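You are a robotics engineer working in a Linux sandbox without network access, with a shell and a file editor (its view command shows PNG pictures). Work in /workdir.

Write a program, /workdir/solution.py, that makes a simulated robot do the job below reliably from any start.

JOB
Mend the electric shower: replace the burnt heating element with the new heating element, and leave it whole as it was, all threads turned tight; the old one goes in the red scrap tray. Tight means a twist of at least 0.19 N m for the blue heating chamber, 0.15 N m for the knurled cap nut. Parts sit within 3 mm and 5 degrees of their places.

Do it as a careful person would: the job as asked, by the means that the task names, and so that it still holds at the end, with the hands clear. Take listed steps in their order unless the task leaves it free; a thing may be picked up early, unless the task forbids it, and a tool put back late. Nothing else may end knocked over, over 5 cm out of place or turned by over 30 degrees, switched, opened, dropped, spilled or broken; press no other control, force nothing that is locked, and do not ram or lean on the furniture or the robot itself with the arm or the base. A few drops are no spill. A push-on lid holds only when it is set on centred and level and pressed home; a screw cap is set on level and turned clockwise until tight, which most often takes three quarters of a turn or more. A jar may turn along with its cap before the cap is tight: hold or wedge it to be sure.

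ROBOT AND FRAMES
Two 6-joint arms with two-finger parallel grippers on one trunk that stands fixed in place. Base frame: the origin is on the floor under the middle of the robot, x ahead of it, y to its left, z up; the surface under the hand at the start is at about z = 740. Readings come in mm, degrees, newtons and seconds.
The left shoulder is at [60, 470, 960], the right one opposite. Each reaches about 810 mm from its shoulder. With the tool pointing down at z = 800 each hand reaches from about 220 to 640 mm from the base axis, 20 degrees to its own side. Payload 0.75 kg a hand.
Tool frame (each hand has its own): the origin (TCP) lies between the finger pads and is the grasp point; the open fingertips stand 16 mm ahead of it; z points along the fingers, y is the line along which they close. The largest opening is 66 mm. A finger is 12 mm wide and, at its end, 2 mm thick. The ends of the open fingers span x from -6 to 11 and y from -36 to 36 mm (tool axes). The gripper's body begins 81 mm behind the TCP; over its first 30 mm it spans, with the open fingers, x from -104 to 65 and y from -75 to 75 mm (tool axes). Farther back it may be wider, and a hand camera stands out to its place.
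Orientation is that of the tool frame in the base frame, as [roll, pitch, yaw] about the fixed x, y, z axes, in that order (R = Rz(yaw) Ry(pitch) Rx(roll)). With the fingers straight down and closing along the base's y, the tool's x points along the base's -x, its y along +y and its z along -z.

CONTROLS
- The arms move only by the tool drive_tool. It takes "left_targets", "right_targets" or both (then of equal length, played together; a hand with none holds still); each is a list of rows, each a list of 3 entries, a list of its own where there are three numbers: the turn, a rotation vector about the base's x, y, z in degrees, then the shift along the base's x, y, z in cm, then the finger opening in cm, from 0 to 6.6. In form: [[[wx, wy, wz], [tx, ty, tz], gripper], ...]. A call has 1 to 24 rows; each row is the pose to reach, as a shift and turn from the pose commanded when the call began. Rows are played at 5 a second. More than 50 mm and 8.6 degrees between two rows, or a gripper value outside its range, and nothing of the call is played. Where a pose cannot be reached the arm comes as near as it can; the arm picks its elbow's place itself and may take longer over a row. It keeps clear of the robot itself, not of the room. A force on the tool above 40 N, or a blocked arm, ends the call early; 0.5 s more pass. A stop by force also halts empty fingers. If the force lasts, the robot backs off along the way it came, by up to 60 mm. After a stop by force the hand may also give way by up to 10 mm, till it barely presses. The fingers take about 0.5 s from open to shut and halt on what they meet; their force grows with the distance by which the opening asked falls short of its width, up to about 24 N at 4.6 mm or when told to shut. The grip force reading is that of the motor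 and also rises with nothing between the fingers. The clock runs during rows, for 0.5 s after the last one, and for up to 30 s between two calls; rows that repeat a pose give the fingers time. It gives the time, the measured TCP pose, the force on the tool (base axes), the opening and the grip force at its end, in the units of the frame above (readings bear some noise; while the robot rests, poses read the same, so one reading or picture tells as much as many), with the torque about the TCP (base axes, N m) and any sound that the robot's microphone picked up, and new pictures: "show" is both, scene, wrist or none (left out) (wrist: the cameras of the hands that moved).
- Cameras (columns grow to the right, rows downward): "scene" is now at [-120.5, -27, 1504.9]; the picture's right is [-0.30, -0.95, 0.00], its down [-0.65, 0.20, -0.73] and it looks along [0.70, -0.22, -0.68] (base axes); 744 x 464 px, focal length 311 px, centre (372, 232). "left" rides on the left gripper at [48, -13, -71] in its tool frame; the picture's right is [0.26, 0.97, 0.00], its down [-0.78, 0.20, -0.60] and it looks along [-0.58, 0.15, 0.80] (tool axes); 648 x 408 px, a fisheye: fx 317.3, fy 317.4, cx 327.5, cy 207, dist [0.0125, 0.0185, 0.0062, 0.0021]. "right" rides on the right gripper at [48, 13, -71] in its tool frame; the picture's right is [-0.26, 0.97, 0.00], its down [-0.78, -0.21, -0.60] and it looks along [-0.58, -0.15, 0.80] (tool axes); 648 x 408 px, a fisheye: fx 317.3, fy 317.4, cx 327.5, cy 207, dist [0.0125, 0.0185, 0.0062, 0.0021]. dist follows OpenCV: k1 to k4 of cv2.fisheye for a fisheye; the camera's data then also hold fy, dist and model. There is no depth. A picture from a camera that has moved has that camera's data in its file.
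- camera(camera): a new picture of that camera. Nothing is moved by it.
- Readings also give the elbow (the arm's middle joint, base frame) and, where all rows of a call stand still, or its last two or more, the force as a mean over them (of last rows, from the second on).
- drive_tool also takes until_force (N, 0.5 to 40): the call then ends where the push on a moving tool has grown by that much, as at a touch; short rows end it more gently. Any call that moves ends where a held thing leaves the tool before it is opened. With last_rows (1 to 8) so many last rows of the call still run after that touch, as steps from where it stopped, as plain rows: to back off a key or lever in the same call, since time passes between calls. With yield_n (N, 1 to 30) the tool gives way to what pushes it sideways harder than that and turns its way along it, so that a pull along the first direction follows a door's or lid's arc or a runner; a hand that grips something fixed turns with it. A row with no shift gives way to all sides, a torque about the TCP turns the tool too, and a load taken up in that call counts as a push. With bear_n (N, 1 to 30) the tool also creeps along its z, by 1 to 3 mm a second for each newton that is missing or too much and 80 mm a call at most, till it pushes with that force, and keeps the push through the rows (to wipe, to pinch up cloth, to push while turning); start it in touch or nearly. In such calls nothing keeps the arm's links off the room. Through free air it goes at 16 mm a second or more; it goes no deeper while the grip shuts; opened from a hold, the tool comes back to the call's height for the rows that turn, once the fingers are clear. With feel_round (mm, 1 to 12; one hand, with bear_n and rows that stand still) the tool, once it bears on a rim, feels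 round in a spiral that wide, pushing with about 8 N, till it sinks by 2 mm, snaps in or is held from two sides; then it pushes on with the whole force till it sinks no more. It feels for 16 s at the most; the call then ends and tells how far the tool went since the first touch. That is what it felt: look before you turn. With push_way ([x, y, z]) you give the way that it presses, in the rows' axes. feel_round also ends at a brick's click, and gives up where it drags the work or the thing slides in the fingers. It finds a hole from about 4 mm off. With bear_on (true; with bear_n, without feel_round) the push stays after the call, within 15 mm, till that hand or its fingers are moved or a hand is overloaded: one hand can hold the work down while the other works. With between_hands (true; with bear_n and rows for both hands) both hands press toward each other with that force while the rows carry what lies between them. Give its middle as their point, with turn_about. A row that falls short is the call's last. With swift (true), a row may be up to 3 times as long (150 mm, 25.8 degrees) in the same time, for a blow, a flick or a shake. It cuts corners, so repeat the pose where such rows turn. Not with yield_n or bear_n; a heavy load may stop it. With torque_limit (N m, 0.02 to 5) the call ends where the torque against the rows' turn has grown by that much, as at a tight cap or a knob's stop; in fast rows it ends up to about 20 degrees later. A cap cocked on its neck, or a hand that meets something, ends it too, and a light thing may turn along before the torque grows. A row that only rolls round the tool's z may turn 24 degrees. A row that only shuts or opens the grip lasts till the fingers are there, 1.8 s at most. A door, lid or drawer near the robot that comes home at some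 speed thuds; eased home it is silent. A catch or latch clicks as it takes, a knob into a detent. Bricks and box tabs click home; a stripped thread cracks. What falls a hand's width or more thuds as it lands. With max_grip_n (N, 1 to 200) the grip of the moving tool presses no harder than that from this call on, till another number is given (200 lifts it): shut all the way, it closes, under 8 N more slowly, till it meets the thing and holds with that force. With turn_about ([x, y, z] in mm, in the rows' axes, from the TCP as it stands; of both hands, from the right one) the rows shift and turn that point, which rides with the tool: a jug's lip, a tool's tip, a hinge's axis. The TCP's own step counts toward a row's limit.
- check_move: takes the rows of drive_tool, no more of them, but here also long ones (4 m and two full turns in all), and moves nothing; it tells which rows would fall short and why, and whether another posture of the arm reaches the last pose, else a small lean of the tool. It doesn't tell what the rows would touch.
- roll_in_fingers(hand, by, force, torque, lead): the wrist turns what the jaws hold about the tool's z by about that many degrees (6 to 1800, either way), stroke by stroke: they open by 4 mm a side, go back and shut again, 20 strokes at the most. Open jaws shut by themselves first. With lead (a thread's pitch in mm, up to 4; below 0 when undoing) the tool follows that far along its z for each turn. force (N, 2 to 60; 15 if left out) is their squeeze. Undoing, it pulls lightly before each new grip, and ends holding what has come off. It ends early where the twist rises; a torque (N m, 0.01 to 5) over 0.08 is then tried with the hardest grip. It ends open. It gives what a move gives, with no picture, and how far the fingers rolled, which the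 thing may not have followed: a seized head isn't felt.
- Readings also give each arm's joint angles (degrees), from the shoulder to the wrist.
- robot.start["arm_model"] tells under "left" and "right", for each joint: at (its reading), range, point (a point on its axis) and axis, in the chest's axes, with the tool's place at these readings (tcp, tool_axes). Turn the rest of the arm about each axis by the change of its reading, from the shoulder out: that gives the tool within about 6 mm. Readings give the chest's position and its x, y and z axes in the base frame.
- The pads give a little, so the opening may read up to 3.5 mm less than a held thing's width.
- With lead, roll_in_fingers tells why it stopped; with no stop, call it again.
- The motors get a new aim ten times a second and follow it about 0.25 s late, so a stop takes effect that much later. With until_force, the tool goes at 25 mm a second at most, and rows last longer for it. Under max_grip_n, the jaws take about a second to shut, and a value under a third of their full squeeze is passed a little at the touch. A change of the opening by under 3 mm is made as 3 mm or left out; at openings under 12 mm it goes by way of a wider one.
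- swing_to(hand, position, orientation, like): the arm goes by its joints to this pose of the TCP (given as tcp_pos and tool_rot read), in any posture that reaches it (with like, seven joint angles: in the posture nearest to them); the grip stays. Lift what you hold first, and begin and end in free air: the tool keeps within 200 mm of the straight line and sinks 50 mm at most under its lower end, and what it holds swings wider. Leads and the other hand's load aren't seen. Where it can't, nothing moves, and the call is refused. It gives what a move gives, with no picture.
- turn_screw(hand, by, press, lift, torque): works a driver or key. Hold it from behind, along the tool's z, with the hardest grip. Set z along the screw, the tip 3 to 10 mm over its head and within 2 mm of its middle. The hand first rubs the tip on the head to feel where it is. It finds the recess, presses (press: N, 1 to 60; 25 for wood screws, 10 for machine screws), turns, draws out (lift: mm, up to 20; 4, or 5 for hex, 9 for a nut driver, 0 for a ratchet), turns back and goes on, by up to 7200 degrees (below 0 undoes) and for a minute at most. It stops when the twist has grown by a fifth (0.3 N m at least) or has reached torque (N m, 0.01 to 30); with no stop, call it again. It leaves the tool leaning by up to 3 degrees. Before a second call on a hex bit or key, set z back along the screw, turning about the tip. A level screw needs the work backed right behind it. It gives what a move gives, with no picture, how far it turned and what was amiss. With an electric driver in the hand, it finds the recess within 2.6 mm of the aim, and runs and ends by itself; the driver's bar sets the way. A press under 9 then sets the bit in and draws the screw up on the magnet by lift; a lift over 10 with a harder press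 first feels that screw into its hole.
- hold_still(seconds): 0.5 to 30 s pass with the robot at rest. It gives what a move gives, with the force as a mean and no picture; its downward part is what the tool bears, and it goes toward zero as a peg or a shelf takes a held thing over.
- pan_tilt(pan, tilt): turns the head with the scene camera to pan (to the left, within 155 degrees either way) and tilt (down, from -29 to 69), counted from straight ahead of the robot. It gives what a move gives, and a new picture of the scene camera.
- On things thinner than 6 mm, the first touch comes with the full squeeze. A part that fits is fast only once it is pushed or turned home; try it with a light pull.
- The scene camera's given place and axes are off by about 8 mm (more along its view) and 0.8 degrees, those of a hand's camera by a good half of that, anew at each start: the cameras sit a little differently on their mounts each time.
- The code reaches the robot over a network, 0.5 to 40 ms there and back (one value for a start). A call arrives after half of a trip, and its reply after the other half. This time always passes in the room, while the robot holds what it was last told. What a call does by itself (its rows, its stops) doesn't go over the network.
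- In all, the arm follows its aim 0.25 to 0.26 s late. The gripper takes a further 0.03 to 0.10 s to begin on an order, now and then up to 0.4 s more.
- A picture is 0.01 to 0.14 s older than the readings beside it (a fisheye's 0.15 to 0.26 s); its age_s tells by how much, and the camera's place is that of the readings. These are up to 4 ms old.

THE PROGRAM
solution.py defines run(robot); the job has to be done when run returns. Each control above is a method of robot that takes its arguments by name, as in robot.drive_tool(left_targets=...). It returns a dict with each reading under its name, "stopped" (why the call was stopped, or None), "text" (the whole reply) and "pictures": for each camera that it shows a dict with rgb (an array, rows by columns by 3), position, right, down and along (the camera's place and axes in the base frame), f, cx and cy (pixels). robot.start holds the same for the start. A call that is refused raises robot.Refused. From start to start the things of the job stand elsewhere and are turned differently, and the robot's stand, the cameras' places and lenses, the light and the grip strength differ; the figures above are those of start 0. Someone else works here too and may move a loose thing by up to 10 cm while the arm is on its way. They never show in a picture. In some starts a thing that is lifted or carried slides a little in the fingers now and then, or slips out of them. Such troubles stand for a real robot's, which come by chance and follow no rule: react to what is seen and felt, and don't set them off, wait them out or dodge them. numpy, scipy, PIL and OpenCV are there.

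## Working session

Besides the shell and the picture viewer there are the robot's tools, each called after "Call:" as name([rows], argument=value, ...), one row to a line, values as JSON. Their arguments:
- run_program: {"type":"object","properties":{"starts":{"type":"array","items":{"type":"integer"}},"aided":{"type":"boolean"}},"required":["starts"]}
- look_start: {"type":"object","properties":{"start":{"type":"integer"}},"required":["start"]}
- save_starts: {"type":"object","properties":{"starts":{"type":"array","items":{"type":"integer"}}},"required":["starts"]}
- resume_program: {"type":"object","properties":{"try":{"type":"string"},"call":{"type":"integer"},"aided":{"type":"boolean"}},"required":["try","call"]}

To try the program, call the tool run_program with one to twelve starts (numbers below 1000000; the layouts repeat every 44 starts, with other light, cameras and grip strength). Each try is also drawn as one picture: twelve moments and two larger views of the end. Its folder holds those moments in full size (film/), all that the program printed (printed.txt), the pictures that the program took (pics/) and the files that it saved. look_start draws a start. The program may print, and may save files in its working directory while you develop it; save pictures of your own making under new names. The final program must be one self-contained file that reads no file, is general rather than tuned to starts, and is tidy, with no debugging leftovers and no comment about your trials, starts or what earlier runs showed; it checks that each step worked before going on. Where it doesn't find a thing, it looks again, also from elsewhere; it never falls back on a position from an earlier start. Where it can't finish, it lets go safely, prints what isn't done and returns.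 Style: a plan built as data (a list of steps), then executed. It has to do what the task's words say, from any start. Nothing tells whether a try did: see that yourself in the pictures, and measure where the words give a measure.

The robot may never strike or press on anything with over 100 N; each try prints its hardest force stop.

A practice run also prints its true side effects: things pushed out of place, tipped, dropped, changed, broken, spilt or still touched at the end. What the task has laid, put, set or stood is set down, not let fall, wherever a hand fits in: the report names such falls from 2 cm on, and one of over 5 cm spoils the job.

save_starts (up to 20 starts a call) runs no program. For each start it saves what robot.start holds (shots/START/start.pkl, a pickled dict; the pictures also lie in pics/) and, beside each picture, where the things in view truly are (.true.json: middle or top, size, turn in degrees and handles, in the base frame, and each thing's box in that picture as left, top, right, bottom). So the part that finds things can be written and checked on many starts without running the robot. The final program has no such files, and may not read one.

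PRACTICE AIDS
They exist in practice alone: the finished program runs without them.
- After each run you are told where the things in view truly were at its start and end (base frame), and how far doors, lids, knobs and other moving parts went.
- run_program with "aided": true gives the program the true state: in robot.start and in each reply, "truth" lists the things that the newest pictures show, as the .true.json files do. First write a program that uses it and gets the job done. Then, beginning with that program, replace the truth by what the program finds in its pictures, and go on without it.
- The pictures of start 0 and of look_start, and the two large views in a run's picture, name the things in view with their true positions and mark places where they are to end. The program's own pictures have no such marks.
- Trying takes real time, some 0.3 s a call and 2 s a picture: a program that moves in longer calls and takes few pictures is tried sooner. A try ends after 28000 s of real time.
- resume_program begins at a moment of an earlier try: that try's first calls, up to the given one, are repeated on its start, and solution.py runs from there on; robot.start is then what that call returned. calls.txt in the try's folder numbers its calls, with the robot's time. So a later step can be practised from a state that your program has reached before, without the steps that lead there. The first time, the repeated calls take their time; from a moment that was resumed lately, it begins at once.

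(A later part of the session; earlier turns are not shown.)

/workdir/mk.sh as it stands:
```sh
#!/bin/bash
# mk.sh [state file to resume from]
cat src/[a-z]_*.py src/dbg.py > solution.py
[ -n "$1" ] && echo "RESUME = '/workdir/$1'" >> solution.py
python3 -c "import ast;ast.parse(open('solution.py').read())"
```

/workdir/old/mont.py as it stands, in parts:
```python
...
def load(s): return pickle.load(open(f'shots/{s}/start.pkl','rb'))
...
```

```bash
cd /workdir && cat src/g_hands.py
```

```text
# ---------------------------------------------------------------- finding, taking and setting down

# A way to move a part: by which arm and grips, to which (cost, pose) goals, and what each goal costs later on.
Route = namedtuple("Route", "cost arm grips goals later", defaults=(None,))
HOVER = 30.0


class Hands:
    """Both arms at the bench, with what is known of the things on it."""

    def __init__(self, robot, parts):
        self.robot = robot
        self.left, self.right = self.arms = Arm(robot, "left"), Arm(robot, "right")
        self.base, self.tray = Thing("shower", BASE), Thing("tray", TRAY)
        self.bench = Bench([self.base, self.tray] + parts)
        self.scene_shift = np.zeros(3)

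    # ---- planning

    def room(self, arm, joints, opening, but=()):
        """Least spare room round the hand, and least height of the hand over the bench (finger ends aside)."""
        points, needs = arm.body(joints, opening)
        return (self.bench.room(points, but) - needs).min(), (points[24:, 2] - needs[24:]).min() - BENCH

    def rate(self, arm, tool, opening, but=(), back=HOVER * UP):
        """Cost of going to a pose by way of a hover; infinite if either cannot be had."""
        postures = [arm.solve(pose) for pose in (tool, shifted(tool, back))]
        if any(joints is None or strain(joints) == np.inf for joints in postures):
            return np.inf
        room, height = self.room(arm, postures[0], opening, but)
        if min(room, height) >= 0:
            room = min(room, self.room(arm, postures[1], opening, but)[0])
        return np.inf if min(room, height) < 0 else strain(postures[0]) + 2 * max(0, 10 - room) + max(0, 10 - height)

    def rate_grip(self, arm, part, pose, grip):
        tool = pose @ grip.tool
        return grip.cost + self.rate(arm, tool, grip.opening, [part], -HOVER * tool[:3, 2])

    def best_goal(self, route, part, hold, opening):
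        """The cheapest goal of a route for a part that is held so; (infinity, None) if there is none."""
        best, but = (np.inf, None), [part, self.tray] if route.later == self.in_tray else [part]
        for cost, pose in sorted(route.goals, key=lambda goal: goal[0]):
            if cost + 10 > best[0]:
                break
            cost += self.rate(route.arm, pose @ inv(hold), opening, but)
            if cost < best[0] and route.later:
                cost += route.later(pose)
            if cost < best[0]:
                best = (cost, pose)
        return best

    def in_tray(self, pose):
        return 0.0

    def choose(self, part, routes):
        """The cheapest route and grip by which a part gets from where it is to a goal, or (None, None)."""
        best = (np.inf, None, None)
        for route in routes:
            least, failed = min((cost for cost, _ in route.goals), default=np.inf), set()
            for cost, grip in sorted(((route.cost + self.rate_grip(route.arm, part, part.pose, grip), grip)
                                      for grip in route.grips), key=lambda option: option[0]):
                attitude = tuple(np.round((route.goals[0][1] @ grip.tool)[2, :3], 1)) if route.goals else ()
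                if cost + 8 >= best[0] or least == np.inf:
                    break
                if attitude in failed:
                    continue
                cost += self.best_goal(route, part, inv(grip.tool), grip.opening)[0] - least
                if len(route.goals) > 2:
                    failed.add(attitude)
                if cost < best[0]:
                    best = (cost, route, grip)
        print("   choose", part.name, round(best[0], 1), best[1] and (best[1].arm.hand, best[1].cost, desc(part.pose @ best[2].tool), best[2].opening))  # DEBUG
        return best[1:]

    def placings(self, part, axes, spots=None):
        """Goals that rest a part in an attitude on free spots, turned any way."""
        if spots is None:
            spots = self.bench.spots(part.radius if axes[2, 2] > 0.9 else part.length / 2 + 5, self.base.pose[:3, 3], [part])
        poses = [part.rested(rot_z(yaw) @ axes, np.zeros(3)) for yaw in range(0, 360, 20)]
        return [(cost, shifted(pose, spot)) for cost, spot in spots for pose in poses]

    def cheapest_grip(self, arm, part, grips):
        """Tells for a goal what taking the part up from there would cost."""
        return lambda pose: min(self.rate_grip(arm, part, pose, grip) for grip in grips)

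    # ---- moving

    def check(self, arm):
        """Raise Trouble if the last move was stopped or the hand has lost its load."""
        stopped, part = arm.stopped, arm.load
        if stopped:
            arm.relax()
        if part and arm.width < 6:
            part.last_seen, arm.load = arm.pose[:3, 3], None
            raise Trouble(f"the {part.name} slipped from the fingers")
        if stopped:
            raise Trouble(f"the {arm.hand} arm was {stopped}")

    def travel(self, arm, goal):
        """Go up as far as needed to clear everything, across, and down to a pose."""
        end = arm.solve(goal)
        if end is None:
            raise Trouble(f"the {arm.hand} arm cannot reach {goal[:3, 3].round()}")

        def clear(joints):
            room = self.room(arm, joints, arm.width // 6 * 6 + 6)[0]
            points = carry(arm.pose_at(joints), hand_points(OPEN)[:8, :3])
            if arm.load:
                points = np.vstack([points, carry(arm.pose_at(joints) @ arm.load.hold, arm.load.bulk)])
                room = min(room, self.bench.room(points[8:]).min())
            return min(room, points[:, 2].min() - BENCH) > 16

        for height in np.arange(min(arm.pose[2, 3], goal[2, 3]), 1100, 20):
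            up, down = arm.upward(arm.joints, height), arm.upward(end, height)[::-1]
            across = arm.across(up[-1], down[0])
            if all(map(clear, np.linspace(up[-1], down[0], 2 * len(across)))):
                break
        arm.follow((up + across[1:] + down[1:])[1:])
        self.check(arm)
        if norm(gap(arm.pose, goal)[:3]) > 4:
            arm.move(goal)
            self.check(arm)
        if norm(gap(arm.pose, goal)[:3]) > 10:
            raise Trouble(f"the {arm.hand} arm is held up on its way")

    def park(self, arm):
        pose = arm.facing(shoulder(arm.hand) + [260, 0, 120])
        if norm(gap(arm.pose, pose)[:3]) > 20:
            self.travel(arm, pose)

    def reach_out(self, arm, goal):
        self.park(self.right if arm is self.left else self.left)
        self.travel(arm, goal)

    # ---- looking

    def scene(self, reply):
        view = View(reply["pictures"]["scene"])
        view.pose = shifted(view.given, self.scene_shift)
        keep(view)  # DEBUG
        return view

    def survey(self):
        """With both arms out of the way, find the tray anew and map the bench."""
        for arm in self.arms:
            self.park(arm)
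        view = self.scene(self.robot.camera(camera="scene"))
        self.tray.pose = find_tray(view)
        self.bench.read(view)

    def view_of(self, place, but=()):
        """Bring a hand's camera near a place, with a clear line of sight; gives the arm and its picture."""
        options = []
        for arm, lean, roll in product(self.arms, (0, 15, 30, 45), range(-135, 136, 45)):
            tool = arm.facing(place, roll, lean) @ frame(place=(25, 0, -95))
            cost = self.rate(arm, tool, OPEN, back=0 * UP) + 0.3 * lean + 15 * (arm is self.right)
            if cost < np.inf:
                sight_line = np.linspace(place + 5 * UP, (tool @ arm.mount)[:3, 3], 12)[3:]
                cost += 3 * max(0, 20 - self.bench.room(sight_line, but).min())
                options.append((cost + norm(turn_of(tool[:3, :3].T @ arm.pose[:3, :3])) / 30, arm, tool))
        if not options:
            return None, None
        _, arm, tool = min(options, key=lambda option: option[0])
        self.reach_out(arm, tool)
        arm.grip(OPEN)
        return arm, arm.look()

    def look_for(self, part, place, reach):
        """Look closely at a place; if the part rests there, note its pose."""
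        arm, view = self.view_of(place + 8 * UP, [part])
        if arm is not None:
            part.pose = part.sight_at_rest(view, part.rest_poses(place), reach + 18 * (not arm.calibrated),
                                           1 if arm.calibrated else 3)
        return view if part.pose is not None else None

    def find(self, part):
        """Find a loose part: at the patches that the head camera shows, then where things hide the bench from it."""
        self.survey()
        near = self.base.pose[:3, 3] if part.last_seen is None else part.last_seen
        radius = max(part.radius, part.length / 2)
        for place in self.bench.patches(radius, part.tone, near)[:3]:
            if self.look_for(part, place, 18):
                self.bench.forget(place, radius + 16)
                return
        hidden = on_cells(BENCH)[::25, ::25][(self.bench.hidden & (depth_of(~self.bench.bare) < 70))[::25, ::25]]
        for place in sorted(hidden[self.bench.room(hidden + 5 * UP) > 3], key=lambda place: norm(place - near))[:6]:
            if self.look_for(part, place, 36):
                return
        raise Trouble(f"the {part.name} is nowhere to be seen")

    def measure_hold(self, arm):
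        """See how the part lies in the fingers now; tells whether it could be seen."""
        part, view = arm.load, arm.look()
        self.check(arm)
        guess = arm.pose @ part.hold
        pose = part.sight(view, [guess], 0, [2, 2, 2, 3, 3, 4])[0]
        if pose is None:
            slid = [arm.pose @ frame(rot_y(angle), (0, 0, depth)) @ part.hold
                    for depth in (0, 3, -3, 6, 9) for angle in (0, -6, 6, -12, 12)]
            pose = part.sight(view, slid, 6, [2, 2, 2, 3, 3, 4])[0]
        if pose is not None:
            print("   hold changed by", six_of(inv(arm.pose) @ pose @ inv(part.hold)))  # DEBUG
            part.hold = inv(arm.pose) @ pose
        return pose is not None

    # ---- taking and setting down

    def shut_on(self, arm, part, width):
        if abs(arm.grip(0) - width) > 5:
            raise Trouble(f"the fingers missed the {part.name}")

    def take_hold(self, arm, part):
        """The part has come loose and now goes with the hand."""
        part.hold, part.pose, part.fitted, arm.load = inv(arm.pose) @ part.pose, None, False, part

    def close_in(self, arm, part, grip):
        """Bring the open fingers round a part, looking at it again on the way, and shut them."""
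        def tool(back=0.0):
            return arm.within_reach(part.pose @ grip.tool @ frame(place=(0, 0, -back)))

        planned = part.pose
        for back in (HOVER, ) if arm.calibrated else (2.3 * HOVER, HOVER):
            if back == HOVER and not arm.calibrated:
                arm.move(tool(back))
            else:
                self.reach_out(arm, tool(back))
            view = arm.look()
            guesses = [part.pose @ frame()] + [frame(rot_z(yaw) @ part.pose[:3, :3], part.middle() - rot_z(yaw) @ part.pose[:3, 2] * part.length / 2)
                                               for yaw in (-8, 8) if len(part.yaws) > 1]
            pose = part.sight_at_rest(view, guesses, 30 if back > HOVER else 9, 1 if arm.calibrated else 3)
            if pose is None and not part.fitted:
                part.last_seen, part.pose = part.middle(), None
                raise Trouble(f"the {part.name} is not where it was")
            if pose is not None:
                part.pose = pose
        if arm.calibrated and norm(part.middle() - part.middle(planned)) > 4 and self.rate_grip(arm, part, part.pose, grip) == np.inf:
            raise Trouble(f"the {part.name} needs another grip")
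        arm.grip(grip.opening)
        if grip.low:
            arm.move(raised(tool(), 10), step=12)
            arm.settle(raised(tool(), 10), 1.5, 3, 2)
            if not arm.touch(raised(tool(), -14), tool()[2, 3] + 1, 4) or arm.pose[2, 3] > tool()[2, 3] + 8:
                raise Trouble(f"the fingers did not get down beside the {part.name}")
        else:
            arm.move(tool(), step=5, until_force=12)
            self.check(arm)
            arm.settle(tool())
            arm.relax()
        self.shut_on(arm, part, grip.width)
        part.pose = shifted(part.pose, arm.pose[:3, 1] * (arm.pose[:3, 1] @ (arm.pose[:3, 3] - tool()[:3, 3])))
        if grip.low:
            part.pose = raised(part.pose, arm.pose[2, 3] - tool()[2, 3])
        st(arm, "   gripped")  # DEBUG

    def let_go(self, arm, opening, pose):
        part, arm.load = arm.load, None
        arm.grip(opening)
        part.pose = pose

    def set_down(self, route, part, opening):
        """Carry the held part to the best goal of a route, lower it till it rests, and let go."""
        arm = route.arm
        goal = self.best_goal(route, part, part.hold, opening)[1]
        if goal is None:
            raise Trouble(f"there is no room for the {part.name}")
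        self.reach_out(arm, raised(goal @ inv(part.hold), HOVER))
        if route.later == self.in_tray:
            self.check_tray()
        hold = part.hold
        if self.measure_hold(arm) and arm.solve(raised(goal @ inv(part.hold), 12)) is None:
            part.hold = hold
        tool = goal @ inv(part.hold)
        arm.move(raised(tool, 12 if arm.calibrated else 22), step=12)
        self.check(arm)
        landed = arm.touch(raised(tool, -18), tool[2, 3] + 1, 4)
        st(arm, f"   set down {tool[:3, 3]}")  # DEBUG
        if not landed or arm.pose[2, 3] > tool[2, 3] + (10 if arm.calibrated else 20) or arm.width < 6:
            self.check(arm)
            raise Trouble(f"the {part.name} did not come to rest")
        self.let_go(arm, opening, shifted(goal, (arm.pose[:3, 3] - tool[:3, 3]) * [1, 1, 0]))
        arm.move(arm.within_reach(raised(tool, HOVER + 5)), step=12)
        self.check(arm)

    def check_tray(self):
        """Make sure that no bench shows where the tray is thought to stand."""
        view = self.scene(self.robot.camera(camera="scene"))
        floor = carry(self.tray.pose, [(x, y, 14) for x in range(-48, 49, 8) for y in range(-30, 31, 6)])
        tones = sample(view.tones, view.pixels(floor))
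        other = np.mean(~is_red(tones) & (tones.mean(1) > 4.6))
        print("   tray check", other, np.mean(is_red(tones)))  # DEBUG
        if other > 0.12:
            self.tray.pose = None
            raise Trouble("the tray is not where it was")
```

```bash
cd /workdir && cat src/h_job.py src/dbg.py; cat tools.py
```

```text
# ---------------------------------------------------------------- the job

STROKE_END = 160.0


class Job(Hands):
    """The steps of the repair. Each starts from whatever state the parts are in, so it can be repeated."""

    def __init__(self, robot):
        self.nut = Screwed("cap nut", NUT, 118, 10, 19.5, 34, (-0.1, 0, 0.05), edges=NUT_RIM, pitch=1.5, turns=6, tight=0.28)
        self.plate = Plate("spray plate", PLATE, 81, 27, 41, 42, (0.3, 0.45, 0.55))
        self.chamber = Screwed("heating chamber", CHAMBER, 48, 9, 48, 54, (-0.3, 0.15, 0.45), pitch=3, turns=2, tight=0.32)
        self.burnt = Element("burnt element", ELEMENT, 48, 9, 43, 17, (-0.5, -0.45, -0.4))
        self.new = Element("new element", ELEMENT, 48, 9, 43, 17, (0.25, 0.35, 0.35))
        self.stack = [self.burnt, self.new, self.chamber, self.plate, self.nut]
        super().__init__(robot, self.stack)
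        self.yaws = dict.fromkeys(self.stack, 0.0)

    def seat_of(self, part):
        return frame(rot_z(self.yaws[part]), self.base.pose[:3, 3] + part.seat * UP)

    def clear_of_shower(self, part):
        """How far over its seat a part passes clear of all that is fitted."""
        tops = [other.seat + other.length for other in self.stack if other.fitted and other is not part]
        return max(tops + [BASE[-1][3]]) + 10 - part.seat

    def place_shower(self, pose):
        self.base.pose = pose
        for part in (self.burnt, self.chamber, self.plate, self.nut):
            part.pose, part.fitted = self.seat_of(part), True

    # ---- getting to know the bench

    def find_the_shower(self):
        for arm in self.arms:
            self.park(arm)
        for pan, tilt in ((8, 54), (30, 56), (-15, 50)):
            view = self.scene(self.robot.pan_tilt(pan=pan, tilt=tilt))
            pose = find_shower(view)
            if pose is not None:
                self.place_shower(pose)
                self.tray.pose = find_tray(view)
                self.bench.read(view)
                return
        raise Trouble("the shower is not in sight")

    def measure_the_shower(self):
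        """Look at the plate's holes from several sides: that places the shower and calibrates the left arm."""
        arm, sightings = self.left, []
        centre = np.r_[self.base.pose[:2, 3], HOLES_HIGH]
        for height, roll, lean, side in ((95, 0, 0, 0), (80, -75, 0, 0), (80, 0, 0, 18), (80, 0, 15, 0),
                                         (80, 0, 0, -18), (80, 75, 0, 0), (70, 0, 0, 0)):
            tool = arm.facing(centre + height * UP, roll, lean)
            tool[:3, :3] = turn(side * level(heading(centre - shoulder("left")))) @ tool[:3, :3]
            self.reach_out(arm, arm.within_reach(tool))
            view = arm.look()
            holes = find_plate(view, centre, 45)
            if holes is not None:
                sightings.append((view, inv(view.pose) @ holes))
                centre[:2] = holes[:2, 3] if len(sightings) == 1 else centre[:2]
        if len(sightings) < 5:
            raise Trouble("the spray plate's holes cannot be made out")
        holes = calibrate(arm, sightings)
        arm.calibrated = True
        self.yaws[self.plate] = heading(holes[:, 0])
        shift = np.r_[holes[:2, 3] - self.base.pose[:2, 3], 0]
        print("shower at", desc(holes), "shift", shift)  # DEBUG
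        self.scene_shift += shift
        self.place_shower(shifted(self.base.pose, shift))
        self.survey()

    # ---- loose parts

    def transfer(self, part, routes):
        """Move a part by the best of some routes; gives that route, or None if none can be had."""
        route, grip = self.choose(part, routes)
        if route is not None:
            self.close_in(route.arm, part, grip)
            self.lift(route.arm, part)
            self.set_down(route, part, grip.opening)
        return route

    def lift(self, arm, part):
        """Lift the gripped part straight up; out of the shower, till it is clear of it."""
        start, rise = arm.pose, self.clear_of_shower(part) + part.seat + BENCH - part.pose[2, 3] if part.fitted else 15
        self.take_hold(arm, part)
        arm.move(arm.within_reach(raised(start, min(rise, 16))), step=4)
        self.check(arm)
        if rise > 16:
            arm.move(arm.within_reach(raised(start, rise)), step=10)
            self.check(arm)

    def stand_ready(self, part, may_wait=False):
        """Get a loose part to stand upright where the left hand can take it from above."""
        for _ in range(5):
            if part.pose is None:
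                self.find(part)
            from_above = self.cheapest_grip(self.left, part, part.top_grips()[::2])
            standing = self.placings(part, np.eye(3))
            if part.upright:
                if from_above(part.pose) < np.inf:
                    return
                routes = [Route(0, arm, part.top_grips((0, 20, 40)), standing, from_above) for arm in self.arms]
            else:
                slanted, flat = (self.cheapest_grip(self.left, part, grips)
                                 for grips in (part.slanted_grips()[:1], part.flat_grips()[:12:6]))
                lying = self.placings(part, part.pose[:3, :3])
                routes = [Route(0, self.left, part.slanted_grips(), standing, from_above),
                          Route(25, self.left, part.flat_grips(), lying, slanted),
                          Route(45, self.right, part.flat_grips(), lying, lambda pose: min(slanted(pose), 25 + flat(pose)))]
            if self.transfer(part, routes) is None:
                if may_wait:
                    return
                part.last_seen, part.pose = part.middle(), None
                raise Trouble(f"no hand can get at the {part.name}")
        raise Trouble(f"the {part.name} will not stand")

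    # ---- taking apart

    def regrip(self, part, angle):
        """Open, wind the wrist to an angle, and take the part on its thread again."""
        arm = self.left
        tool = arm.wound(carry(part.pose, [0, 0, part.grip]), angle)
        if norm(gap(arm.pose, tool)[:3]) > 8:
            self.reach_out(arm, arm.within_reach(raised(tool, HOVER)))
            arm.grip(min(part.width + 18, OPEN))
            arm.settle(arm.within_reach(raised(tool, HOVER)), 1.5, 4)
            arm.move(tool, step=5, until_force=12)
        else:
            arm.grip(min(part.width + 18, OPEN))
            arm.roll(angle)
        self.check(arm)
        arm.settle(tool, 1.2, 2.0)
        arm.relax()
        self.shut_on(arm, part, part.width)

    def comes_off(self):
        """A light pull on what the left hand grips."""
        arm = self.left
        start = arm.pose
        arm.follow(arm.line(raised(start, 9), 2.5), free=False, until_force=9)
        st(arm, f"   pulled {arm.pose[2, 3] - start[2, 3]:.1f}")  # DEBUG
        return arm.pose[2, 3] - start[2, 3] > 4.5

    def unscrew(self, part):
        arm, rise = self.left, part.pitch * 2 * STROKE_END / 360
        for _ in range(part.turns + 5):
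            self.regrip(part, -STROKE_END)
            hold = inv(arm.pose) @ part.pose
            arm.roll(STROKE_END, sink=-rise)
            self.check(arm)
            part.pose = raised(part.pose, min(rise, self.seat_of(part)[2, 3] + part.pitch * part.turns - part.pose[2, 3]))
            if self.comes_off():
                part.pose = arm.pose @ hold
                return
        raise Trouble(f"the {part.name} does not come off")

    def take_off(self, part):
        """Take a part off the shower and stand it on the bench."""
        if not part.fitted:
            return
        route = Route(0, self.left, part.top_grips(), self.placings(part, np.eye(3)))
        if not part.pitch:
            if self.transfer(part, [route]) is None:
                raise Trouble(f"there is no room for the {part.name}")
            return
        self.unscrew(part)
        self.lift(self.left, part)
        self.set_down(route, part, min(part.width + 20, OPEN))

    def note_the_socket(self):
        """The burnt element shows how the pins stand."""
        arm, part, yaws = self.left, self.burnt, []
        for roll in (0, 80, -80):
            self.reach_out(arm, arm.within_reach(arm.facing(part.pose[:3, 3] + 85 * UP, roll)))
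            guesses = [part.pose @ frame(rot_z(yaw)) for yaw in range(0, 180, 6)]
            pose = part.sight_at_rest(arm.look(), guesses, 1.5, 0.3)
            yaws += [] if pose is None else [heading(pose[:, 0])]
            for yaw in yaws[:-1]:
                if abs(wrap(yaws[-1] - yaw, 180)) < 6:
                    self.yaws[part] = self.yaws[self.new] = yaw + wrap(yaws[-1] - yaw, 180) / 2
                    part.pose = self.seat_of(part)
                    return
        raise Trouble("the burnt element cannot be made out")

    def scrap(self, part):
        """Put a part in the tray and see that it lies there."""
        for _ in range(4):
            if part.pose is None:
                self.find(part)
            if self.tray.pose is None:
                self.survey()
            if self.tray.pose is None:
                raise Trouble("the tray is not in sight")
            if self.lies_in_tray(part):
                return
            grips = part.top_grips((0, 15, 30, 45, 55)) if part.upright else part.flat_grips()[:84]
            spots = [(0.25 * abs(x) + 0.6 * abs(y), carry(self.tray.pose, [x, y, TRAY_FLOOR]))
                     for x in (0, -15, 15, -30, 30) for y in (0, -13, 13) if part.upright or abs(x) + 2 * abs(y) < 20]
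            axes = part.pose[:3, :3]
            routes = [Route(cost, arm, grips, self.placings(part, axes, spots), self.in_tray)
                      for cost, arm in ((0, self.left), (60, self.right)) if arm is self.left or not part.fitted]
            routes.append(Route(120, self.left, grips, self.placings(part, axes), self.cheapest_grip(self.right, part, grips[:48:3])))
            if self.transfer(part, routes) is None:
                raise Trouble("no hand reaches the tray")
        raise Trouble(f"the {part.name} does not stay in the tray")

    def lies_in_tray(self, part):
        """Where the part is thought to be in the tray, look whether it is."""
        def inside(tray):
            return tray is not None and distance_to(TRAY, carry(inv(tray), part.middle() * [1, 1, 0] + (BENCH + 12) * UP)) < -6

        if not inside(self.tray.pose):
            return False
        part.last_seen = part.middle()
        view = self.look_for(part, np.r_[part.middle()[:2], BENCH + TRAY_FLOOR], 18)
        if view is None:
            part.pose = None
            raise Trouble(f"the {part.name} is not where it was put")
        if not inside(find_tray(view)):
            self.tray.pose = None
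            raise Trouble(f"the {part.name} is beside the tray")
        return True

    # ---- putting together

    def aligned(self, part, seat):
        """Tool pose that has the held part on a seat; for a thread, upright and wound back."""
        if not part.pitch:
            return seat @ inv(part.hold)
        tool = self.left.wound(seat[:3, 3], STROKE_END)
        return shifted(tool, seat[:3, 3] - (tool @ part.hold)[:3, 3])

    def set_on(self, part):
        """Fetch a part and lower it onto its place in the shower; the hand keeps hold of it."""
        arm = self.left
        self.stand_ready(part)
        seats = [(0, self.seat_of(part) @ frame(rot_z(yaw))) for yaw in ((0,) if part is self.plate else (0, 180))]
        route = Route(0, arm, part.top_grips(), [(cost, raised(seat, 1)) for cost, seat in seats],
                      (lambda pose: 0) if part.pitch else None)
        route, grip = self.choose(part, [route])
        if route is None:
            raise Trouble(f"the {part.name} cannot be brought to the shower")
        seat = raised(self.best_goal(route, part, inv(grip.tool), grip.opening)[1], -1)
        self.close_in(arm, part, grip)
        self.lift(arm, part)
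        self.reach_out(arm, arm.within_reach(raised(self.aligned(part, seat), self.clear_of_shower(part))))
        for attempt in range(3):
            if not self.measure_hold(arm) or part.pitch and slope(part.hold) > 4:
                raise Trouble(f"the {part.name} lies askew in the fingers")
            tool = self.aligned(part, seat)
            arm.settle(shifted(tool, (arm.pose[2, 3] - tool[2, 3]) * UP), 1.5, 4, 3)
            arm.move(raised(tool, part.meets + 5), step=5, until_force=10)
            self.check(arm)
            arm.settle(raised(tool, part.meets + 5), 0.6, 2.5)
            st(arm, f"   over {tool[:3, 3]}")  # DEBUG
            due = tool[2, 3] + part.pitch * part.turns
            arm.touch(raised(tool, -4), due, 5)
            st(arm, f"   on {due:.1f}")  # DEBUG
            if arm.pose[2, 3] > due + 3.5 and attempt:
                arm.play([arm.command] * 3, bear_n=8, feel_round=3)
                st(arm, f"   felt")  # DEBUG
            if arm.pose[2, 3] <= due + 3.5 and arm.width > 6:
                return tool
            arm.move(raised(tool, part.meets + 10), step=6)
            self.check(arm)
        arm.move(arm.within_reach(raised(tool, self.clear_of_shower(part))), step=10)
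        raise Trouble(f"the {part.name} does not go on")

    def leave(self, part):
        """Let go of a part that is home, and rise clear of it."""
        arm = self.left
        arm.relax()
        arm.grip(min(part.width + 20, OPEN))
        arm.load, part.pose, part.fitted = None, self.seat_of(part), True
        arm.move(arm.within_reach(arm.wound(part.pose[:3, 3] + (part.grip + HOVER + 5) * UP, arm.joints[5])), step=12)
        self.check(arm)

    def check_seated(self, part, below=1.5, above=2.0):
        """Look whether a fitted part stands centred, level and at its height."""
        seat = self.seat_of(part)
        pose = part.sight(self.left.look(), [seat], 0, [2, 2, 3, 2, 2, 4])[0]
        print("   seated?", None if pose is None else gap(seat, pose))  # DEBUG

    def plug_in(self, part):
        self.set_on(part)
        self.left.bear(24)
        st(self.left, "   pressed")  # DEBUG
        self.leave(part)
        self.check_seated(part)

    def lay_on(self, part):
        self.set_on(part)
        self.leave(part)
        self.check_seated(part)

    def tighten(self, part):
        """Turn on in small steps till the twist is there; tells whether it came before the wrist's end."""
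        arm = self.left
        for _ in range(20):
            if arm.joints[5] < 3 - STROKE_END:
                break
            arm.roll(arm.command[5] - 2.5)
            st(arm, f"   tighten {arm.joints[5]:.1f}")  # DEBUG
            if arm.torque[2] > part.tight:
                return True
        return False

    def screw_on(self, part):
        arm, turned = self.left, 0.0
        if not part.fitted:
            self.set_on(part)
            arm.bear(5)
        for _ in range(part.turns + 6):
            if part.fitted:
                self.regrip(part, STROKE_END)
            start = arm.joints[5]
            brisk = np.clip(start - (part.turns * 360 - 50 - turned), -STROKE_END, start)
            for end, step in ((brisk, 22), (max(brisk - 130, -STROKE_END), 8), (-STROKE_END, 15)):
                if arm.joints[5] - end > 5 and not (arm.stopped and arm.joints[5] < start - 1):
                    arm.roll(end, step, part.pitch * (arm.joints[5] - end) / 360, torque_limit=0.15)
            st(arm, f"   stroke to {arm.joints[5]:.1f}")  # DEBUG
            tight = bool(arm.stopped) and self.tighten(part)
            turned += start - arm.joints[5]
            if not part.fitted and not tight and self.comes_off():
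                raise Trouble(f"the {part.name} did not catch its thread")
            arm.load, part.fitted = None, True
            part.pose = raised(self.seat_of(part), max(0, part.pitch * (part.turns - turned / 360)))
            if tight:
                print("   turned", turned)  # DEBUG
                self.leave(part)
                self.check_seated(part)
                return
        raise Trouble(f"the {part.name} does not come tight")

    # ---- ending

    def clear_hands(self):
        for arm in self.arms:
            self.park(arm)

    def recover(self):
        """Set down what a hand still holds; open the hands and lift them clear."""
        for arm in self.arms:
            part = arm.load
            if part and arm.width > 6:
                pose = arm.pose @ part.hold
                axes = max(part.rests, key=lambda axes: abs(axes[2] @ pose[2, :3]))
                try:
                    self.set_down(Route(0, arm, (), self.placings(part, axes)), part, min(arm.width + 20, OPEN))
                except Trouble as trouble:
                    print(f"  while setting down: {trouble}")
            elif part:
                part.last_seen, arm.load = arm.pose[:3, 3], None
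            elif arm.pose[2, 3] < 1000:
                arm.relax()
                arm.grip(min(max(arm.width + 12, arm.opening), OPEN))
                arm.follow(arm.upward(arm.joints, arm.pose[2, 3] + HOVER))


def run(robot):
    robot = Proxy(robot)  # DEBUG
    job = Job(robot)
    plan = [
        ("find the shower", job.find_the_shower, ()),
        ("measure the shower", job.measure_the_shower, ()),
        ("stand the new element ready", job.stand_ready, (job.new, True)),
        ("take off the cap nut", job.take_off, (job.nut,)),
        ("take off the spray plate", job.take_off, (job.plate,)),
        ("take off the heating chamber", job.take_off, (job.chamber,)),
        ("see how the burnt element sits", job.note_the_socket, ()),
        ("put the burnt element in the scrap tray", job.scrap, (job.burnt,)),
        ("plug in the new element", job.plug_in, (job.new,)),
        ("screw on the heating chamber", job.screw_on, (job.chamber,)),
        ("set on the spray plate", job.lay_on, (job.plate,)),
        ("screw on the cap nut", job.screw_on, (job.nut,)),
        ("take the hands clear", job.clear_hands, ()),
    ]
    first = resume(job, robot)  # DEBUG
    for number, (title, step, details) in enumerate(plan):
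        if number < first: continue  # DEBUG
        checkpoint(job, robot, number, title)  # DEBUG
        for _ in range(5):
            try:
                step(*details)
                print(f"done: {title}")
                break
            except (Trouble, robot.Refused) as trouble:
                print(f"trouble ({title}): {trouble}")
                job.recover()
        else:
            print("not done:", "; ".join(title for title, _, _ in plan[number:]))
            job.clear_hands()
            return
    print(SPENT)  # DEBUG
import pickle, time, os
SPENT = {}
np.set_printoptions(precision=2, suppress=True, linewidth=220)
KEPT = [0]
TAG = ['']
RESUME = None
def keep(view, arm=None):
    KEPT[0] += 1
    d = dict(view.__dict__)
    if arm is not None:
        d.update(hand=arm.hand, offsets=arm.offsets, mount=arm.mount, given_mount=arm.given_mount, truth=arm.reply.get('truth'), t=arm.reply['t'], hold=None if arm.load is None else arm.load.hold)
    print(f'   [v{KEPT[0]:03d}]')
    pickle.dump(d, open(f'v{KEPT[0]:03d}_{TAG[0]}.pkl', 'wb'))
def desc(T): return '-' if T is None else f"p{T[:3,3]} z{T[:3,2]} yaw{heading(T[:,0]):.1f}"
def st(a, tag=''):
    r = a.reply; P = a.pose
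    print(f"{tag} t={r['t']} {a.hand} p{P[:3,3]} tilt{P[:2,2]*57.3} F{a.force} T{a.torque} w{a.width}", (r['stopped'] or '')[:60])
    tru(r)
def extra(r):
    skip = ('t:', 'left_', 'right_', 'chest', 'head pan', 'left joints', 'right joints')
    return ' | '.join(l for l in r['text'].split('\n') if not l.startswith(skip))
LAST = {}
def tru(r):
    for t in r.get('truth') or []:
        if any(n in t['name'] for n in ('nut', 'plate', 'chamber', 'element', 'tray')):
            s = f"{t.get('centre')} yaw {t.get('yaw')} tilt {t.get('tilt')}"
            if LAST.get(t['name']) != s: LAST[t['name']] = s; print('      T', t['name'], s)
def trace(a, n, options):
    r = a.reply; P = a.pose; e = extra(r)
    with open('trace.txt', 'a') as f:
        print(f"#{a.robot.n} t={r['t']} {a.hand[0]} n{n} {options or ''} p{P[:3,3]} z{P[:3,2]} j{np.round(a.joints,1)} lag{a.joints-a.command} F{a.force} T{a.torque} w{a.width} {e}", file=f)
    if e and 'as much as was asked' not in e and 'amount asked' not in e or 'ound' in e.replace('round',''): print('   NOTE', r['t'], e[:250])
class Proxy:
    """Counts calls so that a try can be resumed."""
    def __init__(s, robot): s.robot, s.n, s.start, s.Refused = robot, 0, robot.start, robot.Refused
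    def __getattr__(s, name):
        f = getattr(s.robot, name)
        def g(**k):
            t0 = time.time(); r = f(**k); s.n += 1; s.t = r.get('t')
            e = SPENT.setdefault(name, [0, 0.0]); e[0] += 1; e[1] += round(time.time() - t0, 2)
            return r
        return g
def dump_state(job):
    plain = lambda o, skip: {k: v for k, v in o.__dict__.items() if k not in skip}
    return dict(arms={a.hand: plain(a, ('robot', 'load', 'reply')) for a in job.arms},
                things={t.name: {k: v for k, v in t.__dict__.items() if k in ('pose', 'fitted', 'hold', 'last_seen')} for t in job.bench.things},
                bench=plain(job.bench, ('things', 'tones')), shift=job.scene_shift, yaws={p.name: y for p, y in job.yaws.items()})
def put_state(job, d):
    for a in job.arms: a.__dict__.update(d['arms'][a.hand])
    for t in job.bench.things: t.__dict__.update(d['things'][t.name])
    job.bench.__dict__.update(d['bench']); job.scene_shift = d['shift']
    for p in job.yaws: job.yaws[p] = d['yaws'][p.name]
def checkpoint(job, robot, number, title):
    TAG[0] = f's{number:02d}'
    pickle.dump(dict(dump_state(job), n=robot.n, kept=KEPT[0], number=number), open(f'state_{number:02d}.pkl', 'wb'))
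    print(f'=== {number} {title}: call {robot.n} t={robot.__dict__.get("t")} cpu={time.process_time():.0f}')
def resume(job, robot):
    if RESUME is None: return 0
    d = pickle.load(open(RESUME, 'rb')); put_state(job, d); robot.n = d['n']; KEPT[0] = d['kept']
    return d['number']
import sys,glob,os,importlib.util
src=''.join(open(f).read() for f in sorted(glob.glob('/workdir/src/[a-z]_*.py')))+open('/workdir/src/dbg.py').read()
exec(src)
def lv(f):
    d=pickle.load(open(f,'rb')); v=View.__new__(View); v.__dict__.update(d); v.file=f
    if 'tool' not in d: v.tool=forward(v.hand,v.joints+v.offsets)
    return v
def lvs(pat): return [lv(f) for f in sorted(glob.glob(pat))]
def circ(r,z,n=120):
    a=np.arange(n)*2*np.pi/n; return np.c_[r*np.cos(a),r*np.sin(a),np.full(n,float(z))]
def rzmap(items,rs,zs,n=120):
    """items: (view, pose of the axis frame)"""
    M=np.zeros((len(zs),len(rs)));W=M.copy()
    a=np.arange(n)*2*np.pi/n
    for v,P in items:
        g=cv2.GaussianBlur(np.log(v.rgb.astype(np.float32)+20),(0,0),0.7)
        X=np.stack([rs[None,:,None]*np.cos(a)+0*zs[:,None,None],rs[None,:,None]*np.sin(a)+0*zs[:,None,None],zs[:,None,None]+0*rs[None,:,None]+0*a],-1)
        uv=v.pixels(carry(P,X)); t=np.roll(uv,-1,2)-np.roll(uv,1,2); nn=np.stack([t[...,1],-t[...,0]],-1); nn/=norm(nn,axis=-1,keepdims=True)+1e-9
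        d=sample(g,uv+nn*0.7)-sample(g,uv-nn*0.7); d=ndimage.uniform_filter1d(d,7,axis=2,mode='wrap')
        ok=v.shows(uv); M+=(np.minimum(np.abs(d).max(-1),0.06)*ok).sum(2); W+=ok.sum(2)
    return M/np.maximum(W,1)
def showrz(M,rs,zs,out='m.png',k=3):
    im=cv2.applyColorMap(np.uint8(255*np.clip((M-np.percentile(M,20))/(M.max()-np.percentile(M,20)),0,1))[::-1],cv2.COLORMAP_TURBO); im=cv2.resize(im,None,fx=k,fy=k,interpolation=0)
    for r in np.arange(np.ceil(rs[0]/5)*5,rs[-1],5): x=int((r-rs[0])/(rs[1]-rs[0])*k); cv2.putText(im,str(int(r)),(x-6,12),0,0.4,(255,255,255)); cv2.line(im,(x,14),(x,20),(255,255,255))
    for z in np.arange(np.ceil(zs[0]/5)*5,zs[-1],5): y=int((zs[-1]-z)/(zs[1]-zs[0])*k); cv2.putText(im,str(int(z)),(8,y+4),0,0.4,(255,255,255)); cv2.line(im,(0,y),(6,y),(255,255,255))
    cv2.imwrite(out,im)
    mx=(M==ndimage.maximum_filter(M,9)); pk=sorted([(M[i,j],rs[j],zs[i]) for i,j in zip(*np.nonzero(mx))],reverse=True)[:16]
    print(' '.join(f'(r{r:.1f} z{z:.1f} {m:.3f})' for m,r,z in pk))
def draw(v,sets=(),k=1.0,crop=None,flip=True,label=None):
    im=v.rgb[:,:,::-1].copy(); o=np.zeros(2)
    if crop is not None:
        c,h=crop; x0=int(np.clip(c[0]-h,0,im.shape[1]-2*h)); y0=int(np.clip(c[1]-h,0,im.shape[0]-2*h)); im=im[y0:y0+2*h,x0:x0+2*h]; o=np.array([x0,y0])
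    im=cv2.resize(im,None,fx=k,fy=k,interpolation=cv2.INTER_CUBIC if k>=1 else cv2.INTER_AREA)
    for i,X in enumerate(sets):
        X=np.asarray(X); uv=v.pixels(X) if X.shape[-1]==3 else X
        for p in (uv.reshape(-1,2)-o+0.5)*k-0.5:
            if np.abs(p).max()<1e4: cv2.circle(im,(int(round(p[0]*16)),int(round(p[1]*16))),14,[(0,255,0),(0,0,255),(255,0,255),(255,255,0),(0,255,255)][i%5],-1,cv2.LINE_AA,4)
    if flip and v.dist is not None: im=im[::-1,::-1].copy()
    cv2.putText(im,label or os.path.basename(getattr(v,'file','    '))[:-4],(4,14),0,0.5,(0,255,255),1)
    return im
def grid(ims,cols=2,out='m.png'):
    H=max(i.shape[0] for i in ims);W=max(i.shape[1] for i in ims)
    ims=[cv2.copyMakeBorder(i,0,H-i.shape[0],0,W-i.shape[1],0) for i in ims]
    while len(ims)%cols: ims.append(ims[0]*0)
    cv2.imwrite(out,np.vstack([np.hstack(ims[i:i+cols]) for i in range(0,len(ims),cols)]))
if __name__=='__main__':
    grid([draw(lv(f),k=float(sys.argv[2])) for f in sys.argv[3:]],int(sys.argv[1]))
def start(s): return pickle.load(open(f'/workdir/shots/{s}/start.pkl','rb'))
def truth(s):
    import json
    T={}
    for c in ('scene','left','right'):
        for t in json.load(open(f'/workdir/shots/{s}/pics/000_{c}.true.json'))['things']: T[t['name']]=t
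    return T
def planpic(v,z=740,x=(150,800),y=(-450,600),res=1.5):
    X=np.stack(np.meshgrid(np.arange(x[1],x[0],-res),np.arange(y[1],y[0],-res),[z],indexing='ij'),-1)[:,:,0]
    uv=v.pixels(X); im=sample(v.rgb,uv)*v.shows(uv)[...,None]; im=im[:,:,::-1].astype(np.uint8).copy()
    for gx in range(200,x[1],100): cv2.putText(im,str(gx),(0,int((x[1]-gx)/res)),0,0.4,(0,255,255))
    for gy in range(-400,y[1],100):
        cv2.putText(im,str(gy),(int((y[1]-gy)/res),10),0,0.4,(0,255,255))
        for gx in range(200,x[1],100): cv2.circle(im,(int((y[1]-gy)/res),int((x[1]-gx)/res)),1,(0,255,255),-1)
    return im

def fitdraw(v,shape,pose,k=2.5,h=70,label=None):
    p,w=outline(shape,v,pose); return draw(v,[carry(pose,p)],k=k,crop=(v.pixels(carry(pose,[0,0,shape[-1][3]/2])),h),label=label)
```

```bash
cd /workdir && ./mk.sh && cat pp.py && python3 - <<'E'
import json
print(json.dumps(json.load(open('shots/4/pics/000_scene.true.json')),indent=0)[:3000].replace('\n',' '))
E
```

```text
import sys,re
for l in open(sys.argv[1]):
    l=l.rstrip()
    if not l.strip(): continue
    m=re.match(r"\s+truth \{'name': '(.*?)', 'centre': (\[.*?\]).*'yaw': (.*?), 'tilt': (.*?),",l)
    if m: l=f"      T {m[1][-8:]} {m[2]} yaw {m[3]} tilt {m[4]}".replace('.0','')
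    l=re.sub(r' +',' ',l).replace('[ ','[').replace(' ]',']').replace(' left ',' ')
    if len(sys.argv)>2: l=re.sub(r' lag\[.*?\]','',l)
    print(l[:260])
{ "time_s": 0.0, "things": [ { "name": "grey spray plate", "centre": [ 425.0, 145.0, 840.0 ], "size": [ 120.0, 120.0, 37.0 ], "yaw": -90.0, "tilt": 0, "foot_top_z": [ 821.0, 858.0 ], "box": [ 220, 251, 277, 299 ] }, { "name": "new heating element", "centre": [ 314.0, 136.0, 749.0 ], "size": [ 28.0, 18.0, 46.0 ], "yaw": 166.0, "tilt": 89, "foot_top_z": [ 739.0, 758.0 ], "box": [ 250, 329, 275, 345 ] }, { "name": "knurled cap nut", "centre": [ 425.0, 145.0, 868.0 ], "size": [ 36.0, 36.0, 19.0 ], "yaw": -90.0, "tilt": 0, "foot_top_z": [ 858.0, 877.0 ], "box": [ 235, 255, 254, 272 ] }, { "name": "scrap", "top": [ 356.0, -16.0, 744.0 ], "size": [ 79.0, 114.0 ], "yaw": 148.0 }, { "name": "red scrap tray", "centre": [ 356.0, -16.0, 752.0 ], "size": [ 85.0, 120.0, 24.0 ], "yaw": 148.0, "tilt": 0, "foot_top_z": [ 740.0, 764.0 ], "box": [ 298, 282, 361, 330 ] }, { "name": "notched timber block", "centre": [ 310.0, -300.0, 765.0 ], "size": [ 108.0, 46.0, 50.0 ], "yaw": -86.0, "tilt": 0, "foot_top_z": [ 740.0, 790.0 ], "box": [ 430, 275, 485, 315 ] }, { "name": "red grommet", "centre": [ 480.0, -260.0, 749.0 ], "size": [ 34.0, 34.0, 18.0 ], "yaw": -90.0, "tilt": 0, "foot_top_z": [ 740.0, 758.0 ], "box": [ 410, 240, 424, 253 ] } ] }
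```

Call:
run_program(starts=[4,0], aided=true)

```text
start 4: the program ran to its end; ended at 126 s after 100 calls; force stops 0; side effects: none; picture: runs/017_start4/film.png
truly, at the start (base frame, mm): grey spray plate middle [425.0, 145.0, 840.0], turned -90.0 degrees; new heating element middle [314.0, 136.0, 749.0], turned 166.0 degrees; knurled cap nut middle [425.0, 145.0, 868.0], turned -90.0 degrees; scrap top [356.0, -16.0, 744.0], turned 148.0 degrees; red scrap tray middle [356.0, -16.0, 752.0], turned 148.0 degrees; notched timber block middle [310.0, -300.0, 765.0], turned -86.0 degrees; red grommet middle [480.0, -260.0, 749.0], turned -90.0 degrees
truly, at the end (base frame, mm): grey spray plate middle [425.0, 145.0, 840.0], turned -90.0 degrees; new heating element middle [315.0, 136.0, 749.0], turned 166.0 degrees; knurled cap nut middle [425.0, 145.0, 868.0], turned -90.0 degrees; scrap top [356.0, -16.0, 744.0], turned 148.0 degrees; head track middle [310.0, -560.0, 755.0], turned -92.0 degrees; yellow conduit middle [394.0, -535.0, 762.0], turned -90.0 degrees; notched timber block middle [310.0, -300.0, 765.0], turned -86.0 degrees; punched steel stud middle [465.0, -340.0, 757.0], turned -3.0 degrees; red grommet middle [480.0, -260.0, 749.0], turned -90.0 degrees
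-0.44  1.59  2.14 -1.83 -1.73  0.23 -0.03 -0.54 -0.12 -2.51  2.28  2.19] 1.4357301332139136
shower at p[421.74 146.43 845.  ] z[0. 0. 1.] yaw0.3 shift [-21.73   0.41   0.  ]
   [v009]
tray 0.84 [362. -20.] 59.99999999999999
done: measure the shower
=== 2 stand the new element ready: call 29 t=None cpu=3
   [v010]
tray 0.84 [364. -18.] 59.99999999999999
patches [(array([624.,  16.]), 1.05, array([0.25, 0.35, 0.38], dtype=float32)), (array([318., 134.]), 1.05, array([0.08, 0.14, 0.15], dtype=float32)), (array([634., 154.]), 1.22, array([0.22, 0.32, 0.35], dtype=float32))]
   [v011]
   sight new element [0.33, 0.26, 0.28, 0.32] p[630.12  42.05 748.7 ] z[-0.11 -0.99  0.02] yaw-6.2
   [v012]
   sight new element [0.81, 0.53, 0.49, 0.85] p[305.21 115.96 748.74] z[0.25 0.97 0.02] yaw165.5
   choose new element 56.1 ('left', 25, 'p[310.21 135.24 757.98] z[ 0.16  0.62 -0.77] yaw-104.5', 36.0)
   [v013]
   sight new element [0.78, 0.61, 0.65] p[305.64 115.68 747.98] z[0.24 0.97 0.02] yaw166.1
trouble (stand the new element ready): the fingers missed the new element
   choose new element 56.6 ('left', 25, 'p[310.41 135.01 757.27] z[ 0.15  0.62 -0.77] yaw-103.9', 36.0)
   [v014]
   sight new element [0.76, 0.66, 0.55] p[306.28 115.9  748.13] z[0.22 0.97 0.02] yaw167.1
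trouble (stand the new element ready): the fingers missed the new element
   choose new element 57.3 ('left', 25, 'p[310.73 135.31 757.45] z[ 0.14  0.63 -0.77] yaw-102.9', 36.0)
   [v015]
   sight new element [0.74, 0.74, 0.46] p[305.52 114.39 748.  ] z[0.23 0.97 0.02] yaw166.4
trouble (stand the new element ready): the fingers missed the new element
   choose new element 56.1 ('left', 25, 'p[310.19 133.75 757.31] z[ 0.15  0.62 -0.77] yaw-103.6', 36.0)
   [v016]
   sight new element [0.79, 0.48, 0.75] p[306.63 114.66 748.07] z[0.22 0.98 0.02] yaw167.3
trouble (stand the new element ready): the fingers missed the new element
   choose new element 57.8 ('left', 25, 'p[311.02 134.08 757.34] z[ 0.14  0.63 -0.77] yaw-102.7', 36.0)
   [v017]
   sight new element [0.77, 0.58, 0.47] p[308.25 114.54 747.9 ] z[0.22 0.98 0.02] yaw167.3
trouble (stand the new element ready): the fingers missed the new element
not done: stand the new element ready; take off the cap nut; take off the spray plate; take off the heating chamber; see how the burnt element sits; put the burnt element in the scrap tray; plug in the new element; screw on the heating chamber; set on the spray plate; screw on the cap nut; take the hands clear

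start 0: the program ran to its end; ended at 411 s after 234 calls; force stops 0; side effects: none; picture: runs/017_start0/film.png
truly, at the start (base frame, mm): grey spray plate middle [425.0, 45.0, 840.0], turned -90.0 degrees; new heating element middle [297.0, -214.0, 749.0], turned 53.0 degrees; knurled cap nut middle [425.0, 45.0, 868.0], turned -90.0 degrees; scrap top [417.0, -110.0, 744.0], turned 44.0 degrees; red scrap tray middle [417.0, -110.0, 752.0], turned 44.0 degrees; red grommet middle [480.0, -360.0, 749.0], turned -90.0 degrees; notched timber block middle [310.0, -400.0, 765.0], turned -86.0 degrees; punched steel stud middle [465.0, -440.0, 757.0], turned -3.0 degrees; leaflet middle [616.0, 43.0, 873.0], turned -93.0 degrees
truly, at the end (base frame, mm): grey spray plate middle [442.0, 277.0, 758.0], turned -91.0 degrees; new heating element middle [424.0, 185.0, 763.0], turned -3.0 degrees; blue heating chamber middle [319.0, 275.0, 780.0], turned -150.0 degrees; knurled cap nut middle [352.0, 187.0, 750.0], turned 49.0 degrees; burnt heating element middle [425.0, 45.0, 811.0], turned -90.0 degrees; scrap top [417.0, -110.0, 744.0], turned 44.0 degrees; notched timber block middle [310.0, -400.0, 765.0], turned -86.0 degrees; punched steel stud middle [465.0, -440.0, 757.0], turned -3.0 degrees; yellow conduit middle [394.0, -635.0, 762.0], turned -90.0 degrees; head track middle [310.0, -660.0, 755.0], turned -92.0 degrees; red grommet middle [480.0, -360.0, 749.0], turned -90.0 degrees
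1  1.  ] yaw-0.2
   hold changed by [ 0.15 -0.28 -0.03 -0.07 -0.02  0.18]
   set down [443.82 282.58 780.42] t=303.5 left p[442.39 283.99 779.53] tilt[-0.39  0.44] F[-1.1  0.9  2.8] T[-0.16  0.07 -0.04] w42.0 stopped in row 7 (left hand): the force on the tool changed 
      T grey spray plate [443.0, 277.0, 759.0] yaw -91.0 tilt 0
done: take off the spray plate
=== 5 take off the heating chamber: call 171 t=305.9 cpu=36
   pulled -0.0 t=332.4 left p[429.4   50.86 839.73] tilt[ 0.15 -0.52] F[-0.3  1.3  5.7] T[ 0.16  0.08 -0.04] w54.6 stopped in row 2 (left hand): the force on the tool changed 
      T grey spray plate [442.0, 277.0, 758.0] yaw -91.0 tilt 0
   pulled 0.1 t=345.7 left p[428.79  51.47 843.14] tilt[ 0.05 -0.02] F[ 3.2 -2.6 -0.2] T[-0.03  0.34  0.01] w53.3 stopped in row 2 (left hand): the force on the tool changed 
   pulled 4.5 t=361.3 left p[427.92  52.14 847.65] tilt[0.12 0.21] F[ 1.3 -1.3 -2.3] T[-0.09  0.    0.02] w54.6 
   [v020]
   sight heating chamber [0.72] p[315.95 282.74 769.05] z[ 0.01 -0.    1.  ] yaw20.1
   hold changed by [-0.45 -0.56 -0.36  0.14  0.04  0.01]
   set down [319.01 281.05 788.66] t=381.6 left p[321.16 279.3  788.42] tilt[ 0.55 -0.37] F[-2.2  1.4  2.5] T[-0.12 -0.08 -0.01] w54.0 stopped in row 8 (left hand): the force on the tool changed 
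      T blue heating chamber [319.0, 275.0, 780.0] yaw -150.0 tilt 0
done: take off the heating chamber
=== 6 see how the burnt element sits: call 214 t=384.1 cpu=37
   [v021]
   sight burnt element [0.8, 0.82, 0.81, 0.8] p[428.73  51.54 787.49] z[-0.  0.  1.] yaw90.9
   [v022]
   sight burnt element [0.73, 0.74, 0.73, 0.74] p[428.79  51.6  787.6 ] z[-0. -0.  1.] yaw90.5
done: see how the burnt element sits
=== 7 put the burnt element in the scrap tray: call 222 t=None cpu=37
   choose burnt element inf None
trouble (put the burnt element in the scrap tray): no hand reaches the tray
   choose burnt element inf None
trouble (put the burnt element in the scrap tray): no hand reaches the tray
   choose burnt element inf None
trouble (put the burnt element in the scrap tray): no hand reaches the tray
   choose burnt element inf None
trouble (put the burnt element in the scrap tray): no hand reaches the tray
   choose burnt element inf None
trouble (put the burnt element in the scrap tray): no hand reaches the tray
not done: put the burnt element in the scrap tray; plug in the new element; screw on the heating chamber; set on the spray plate; screw on the cap nut; take the hands clear
```

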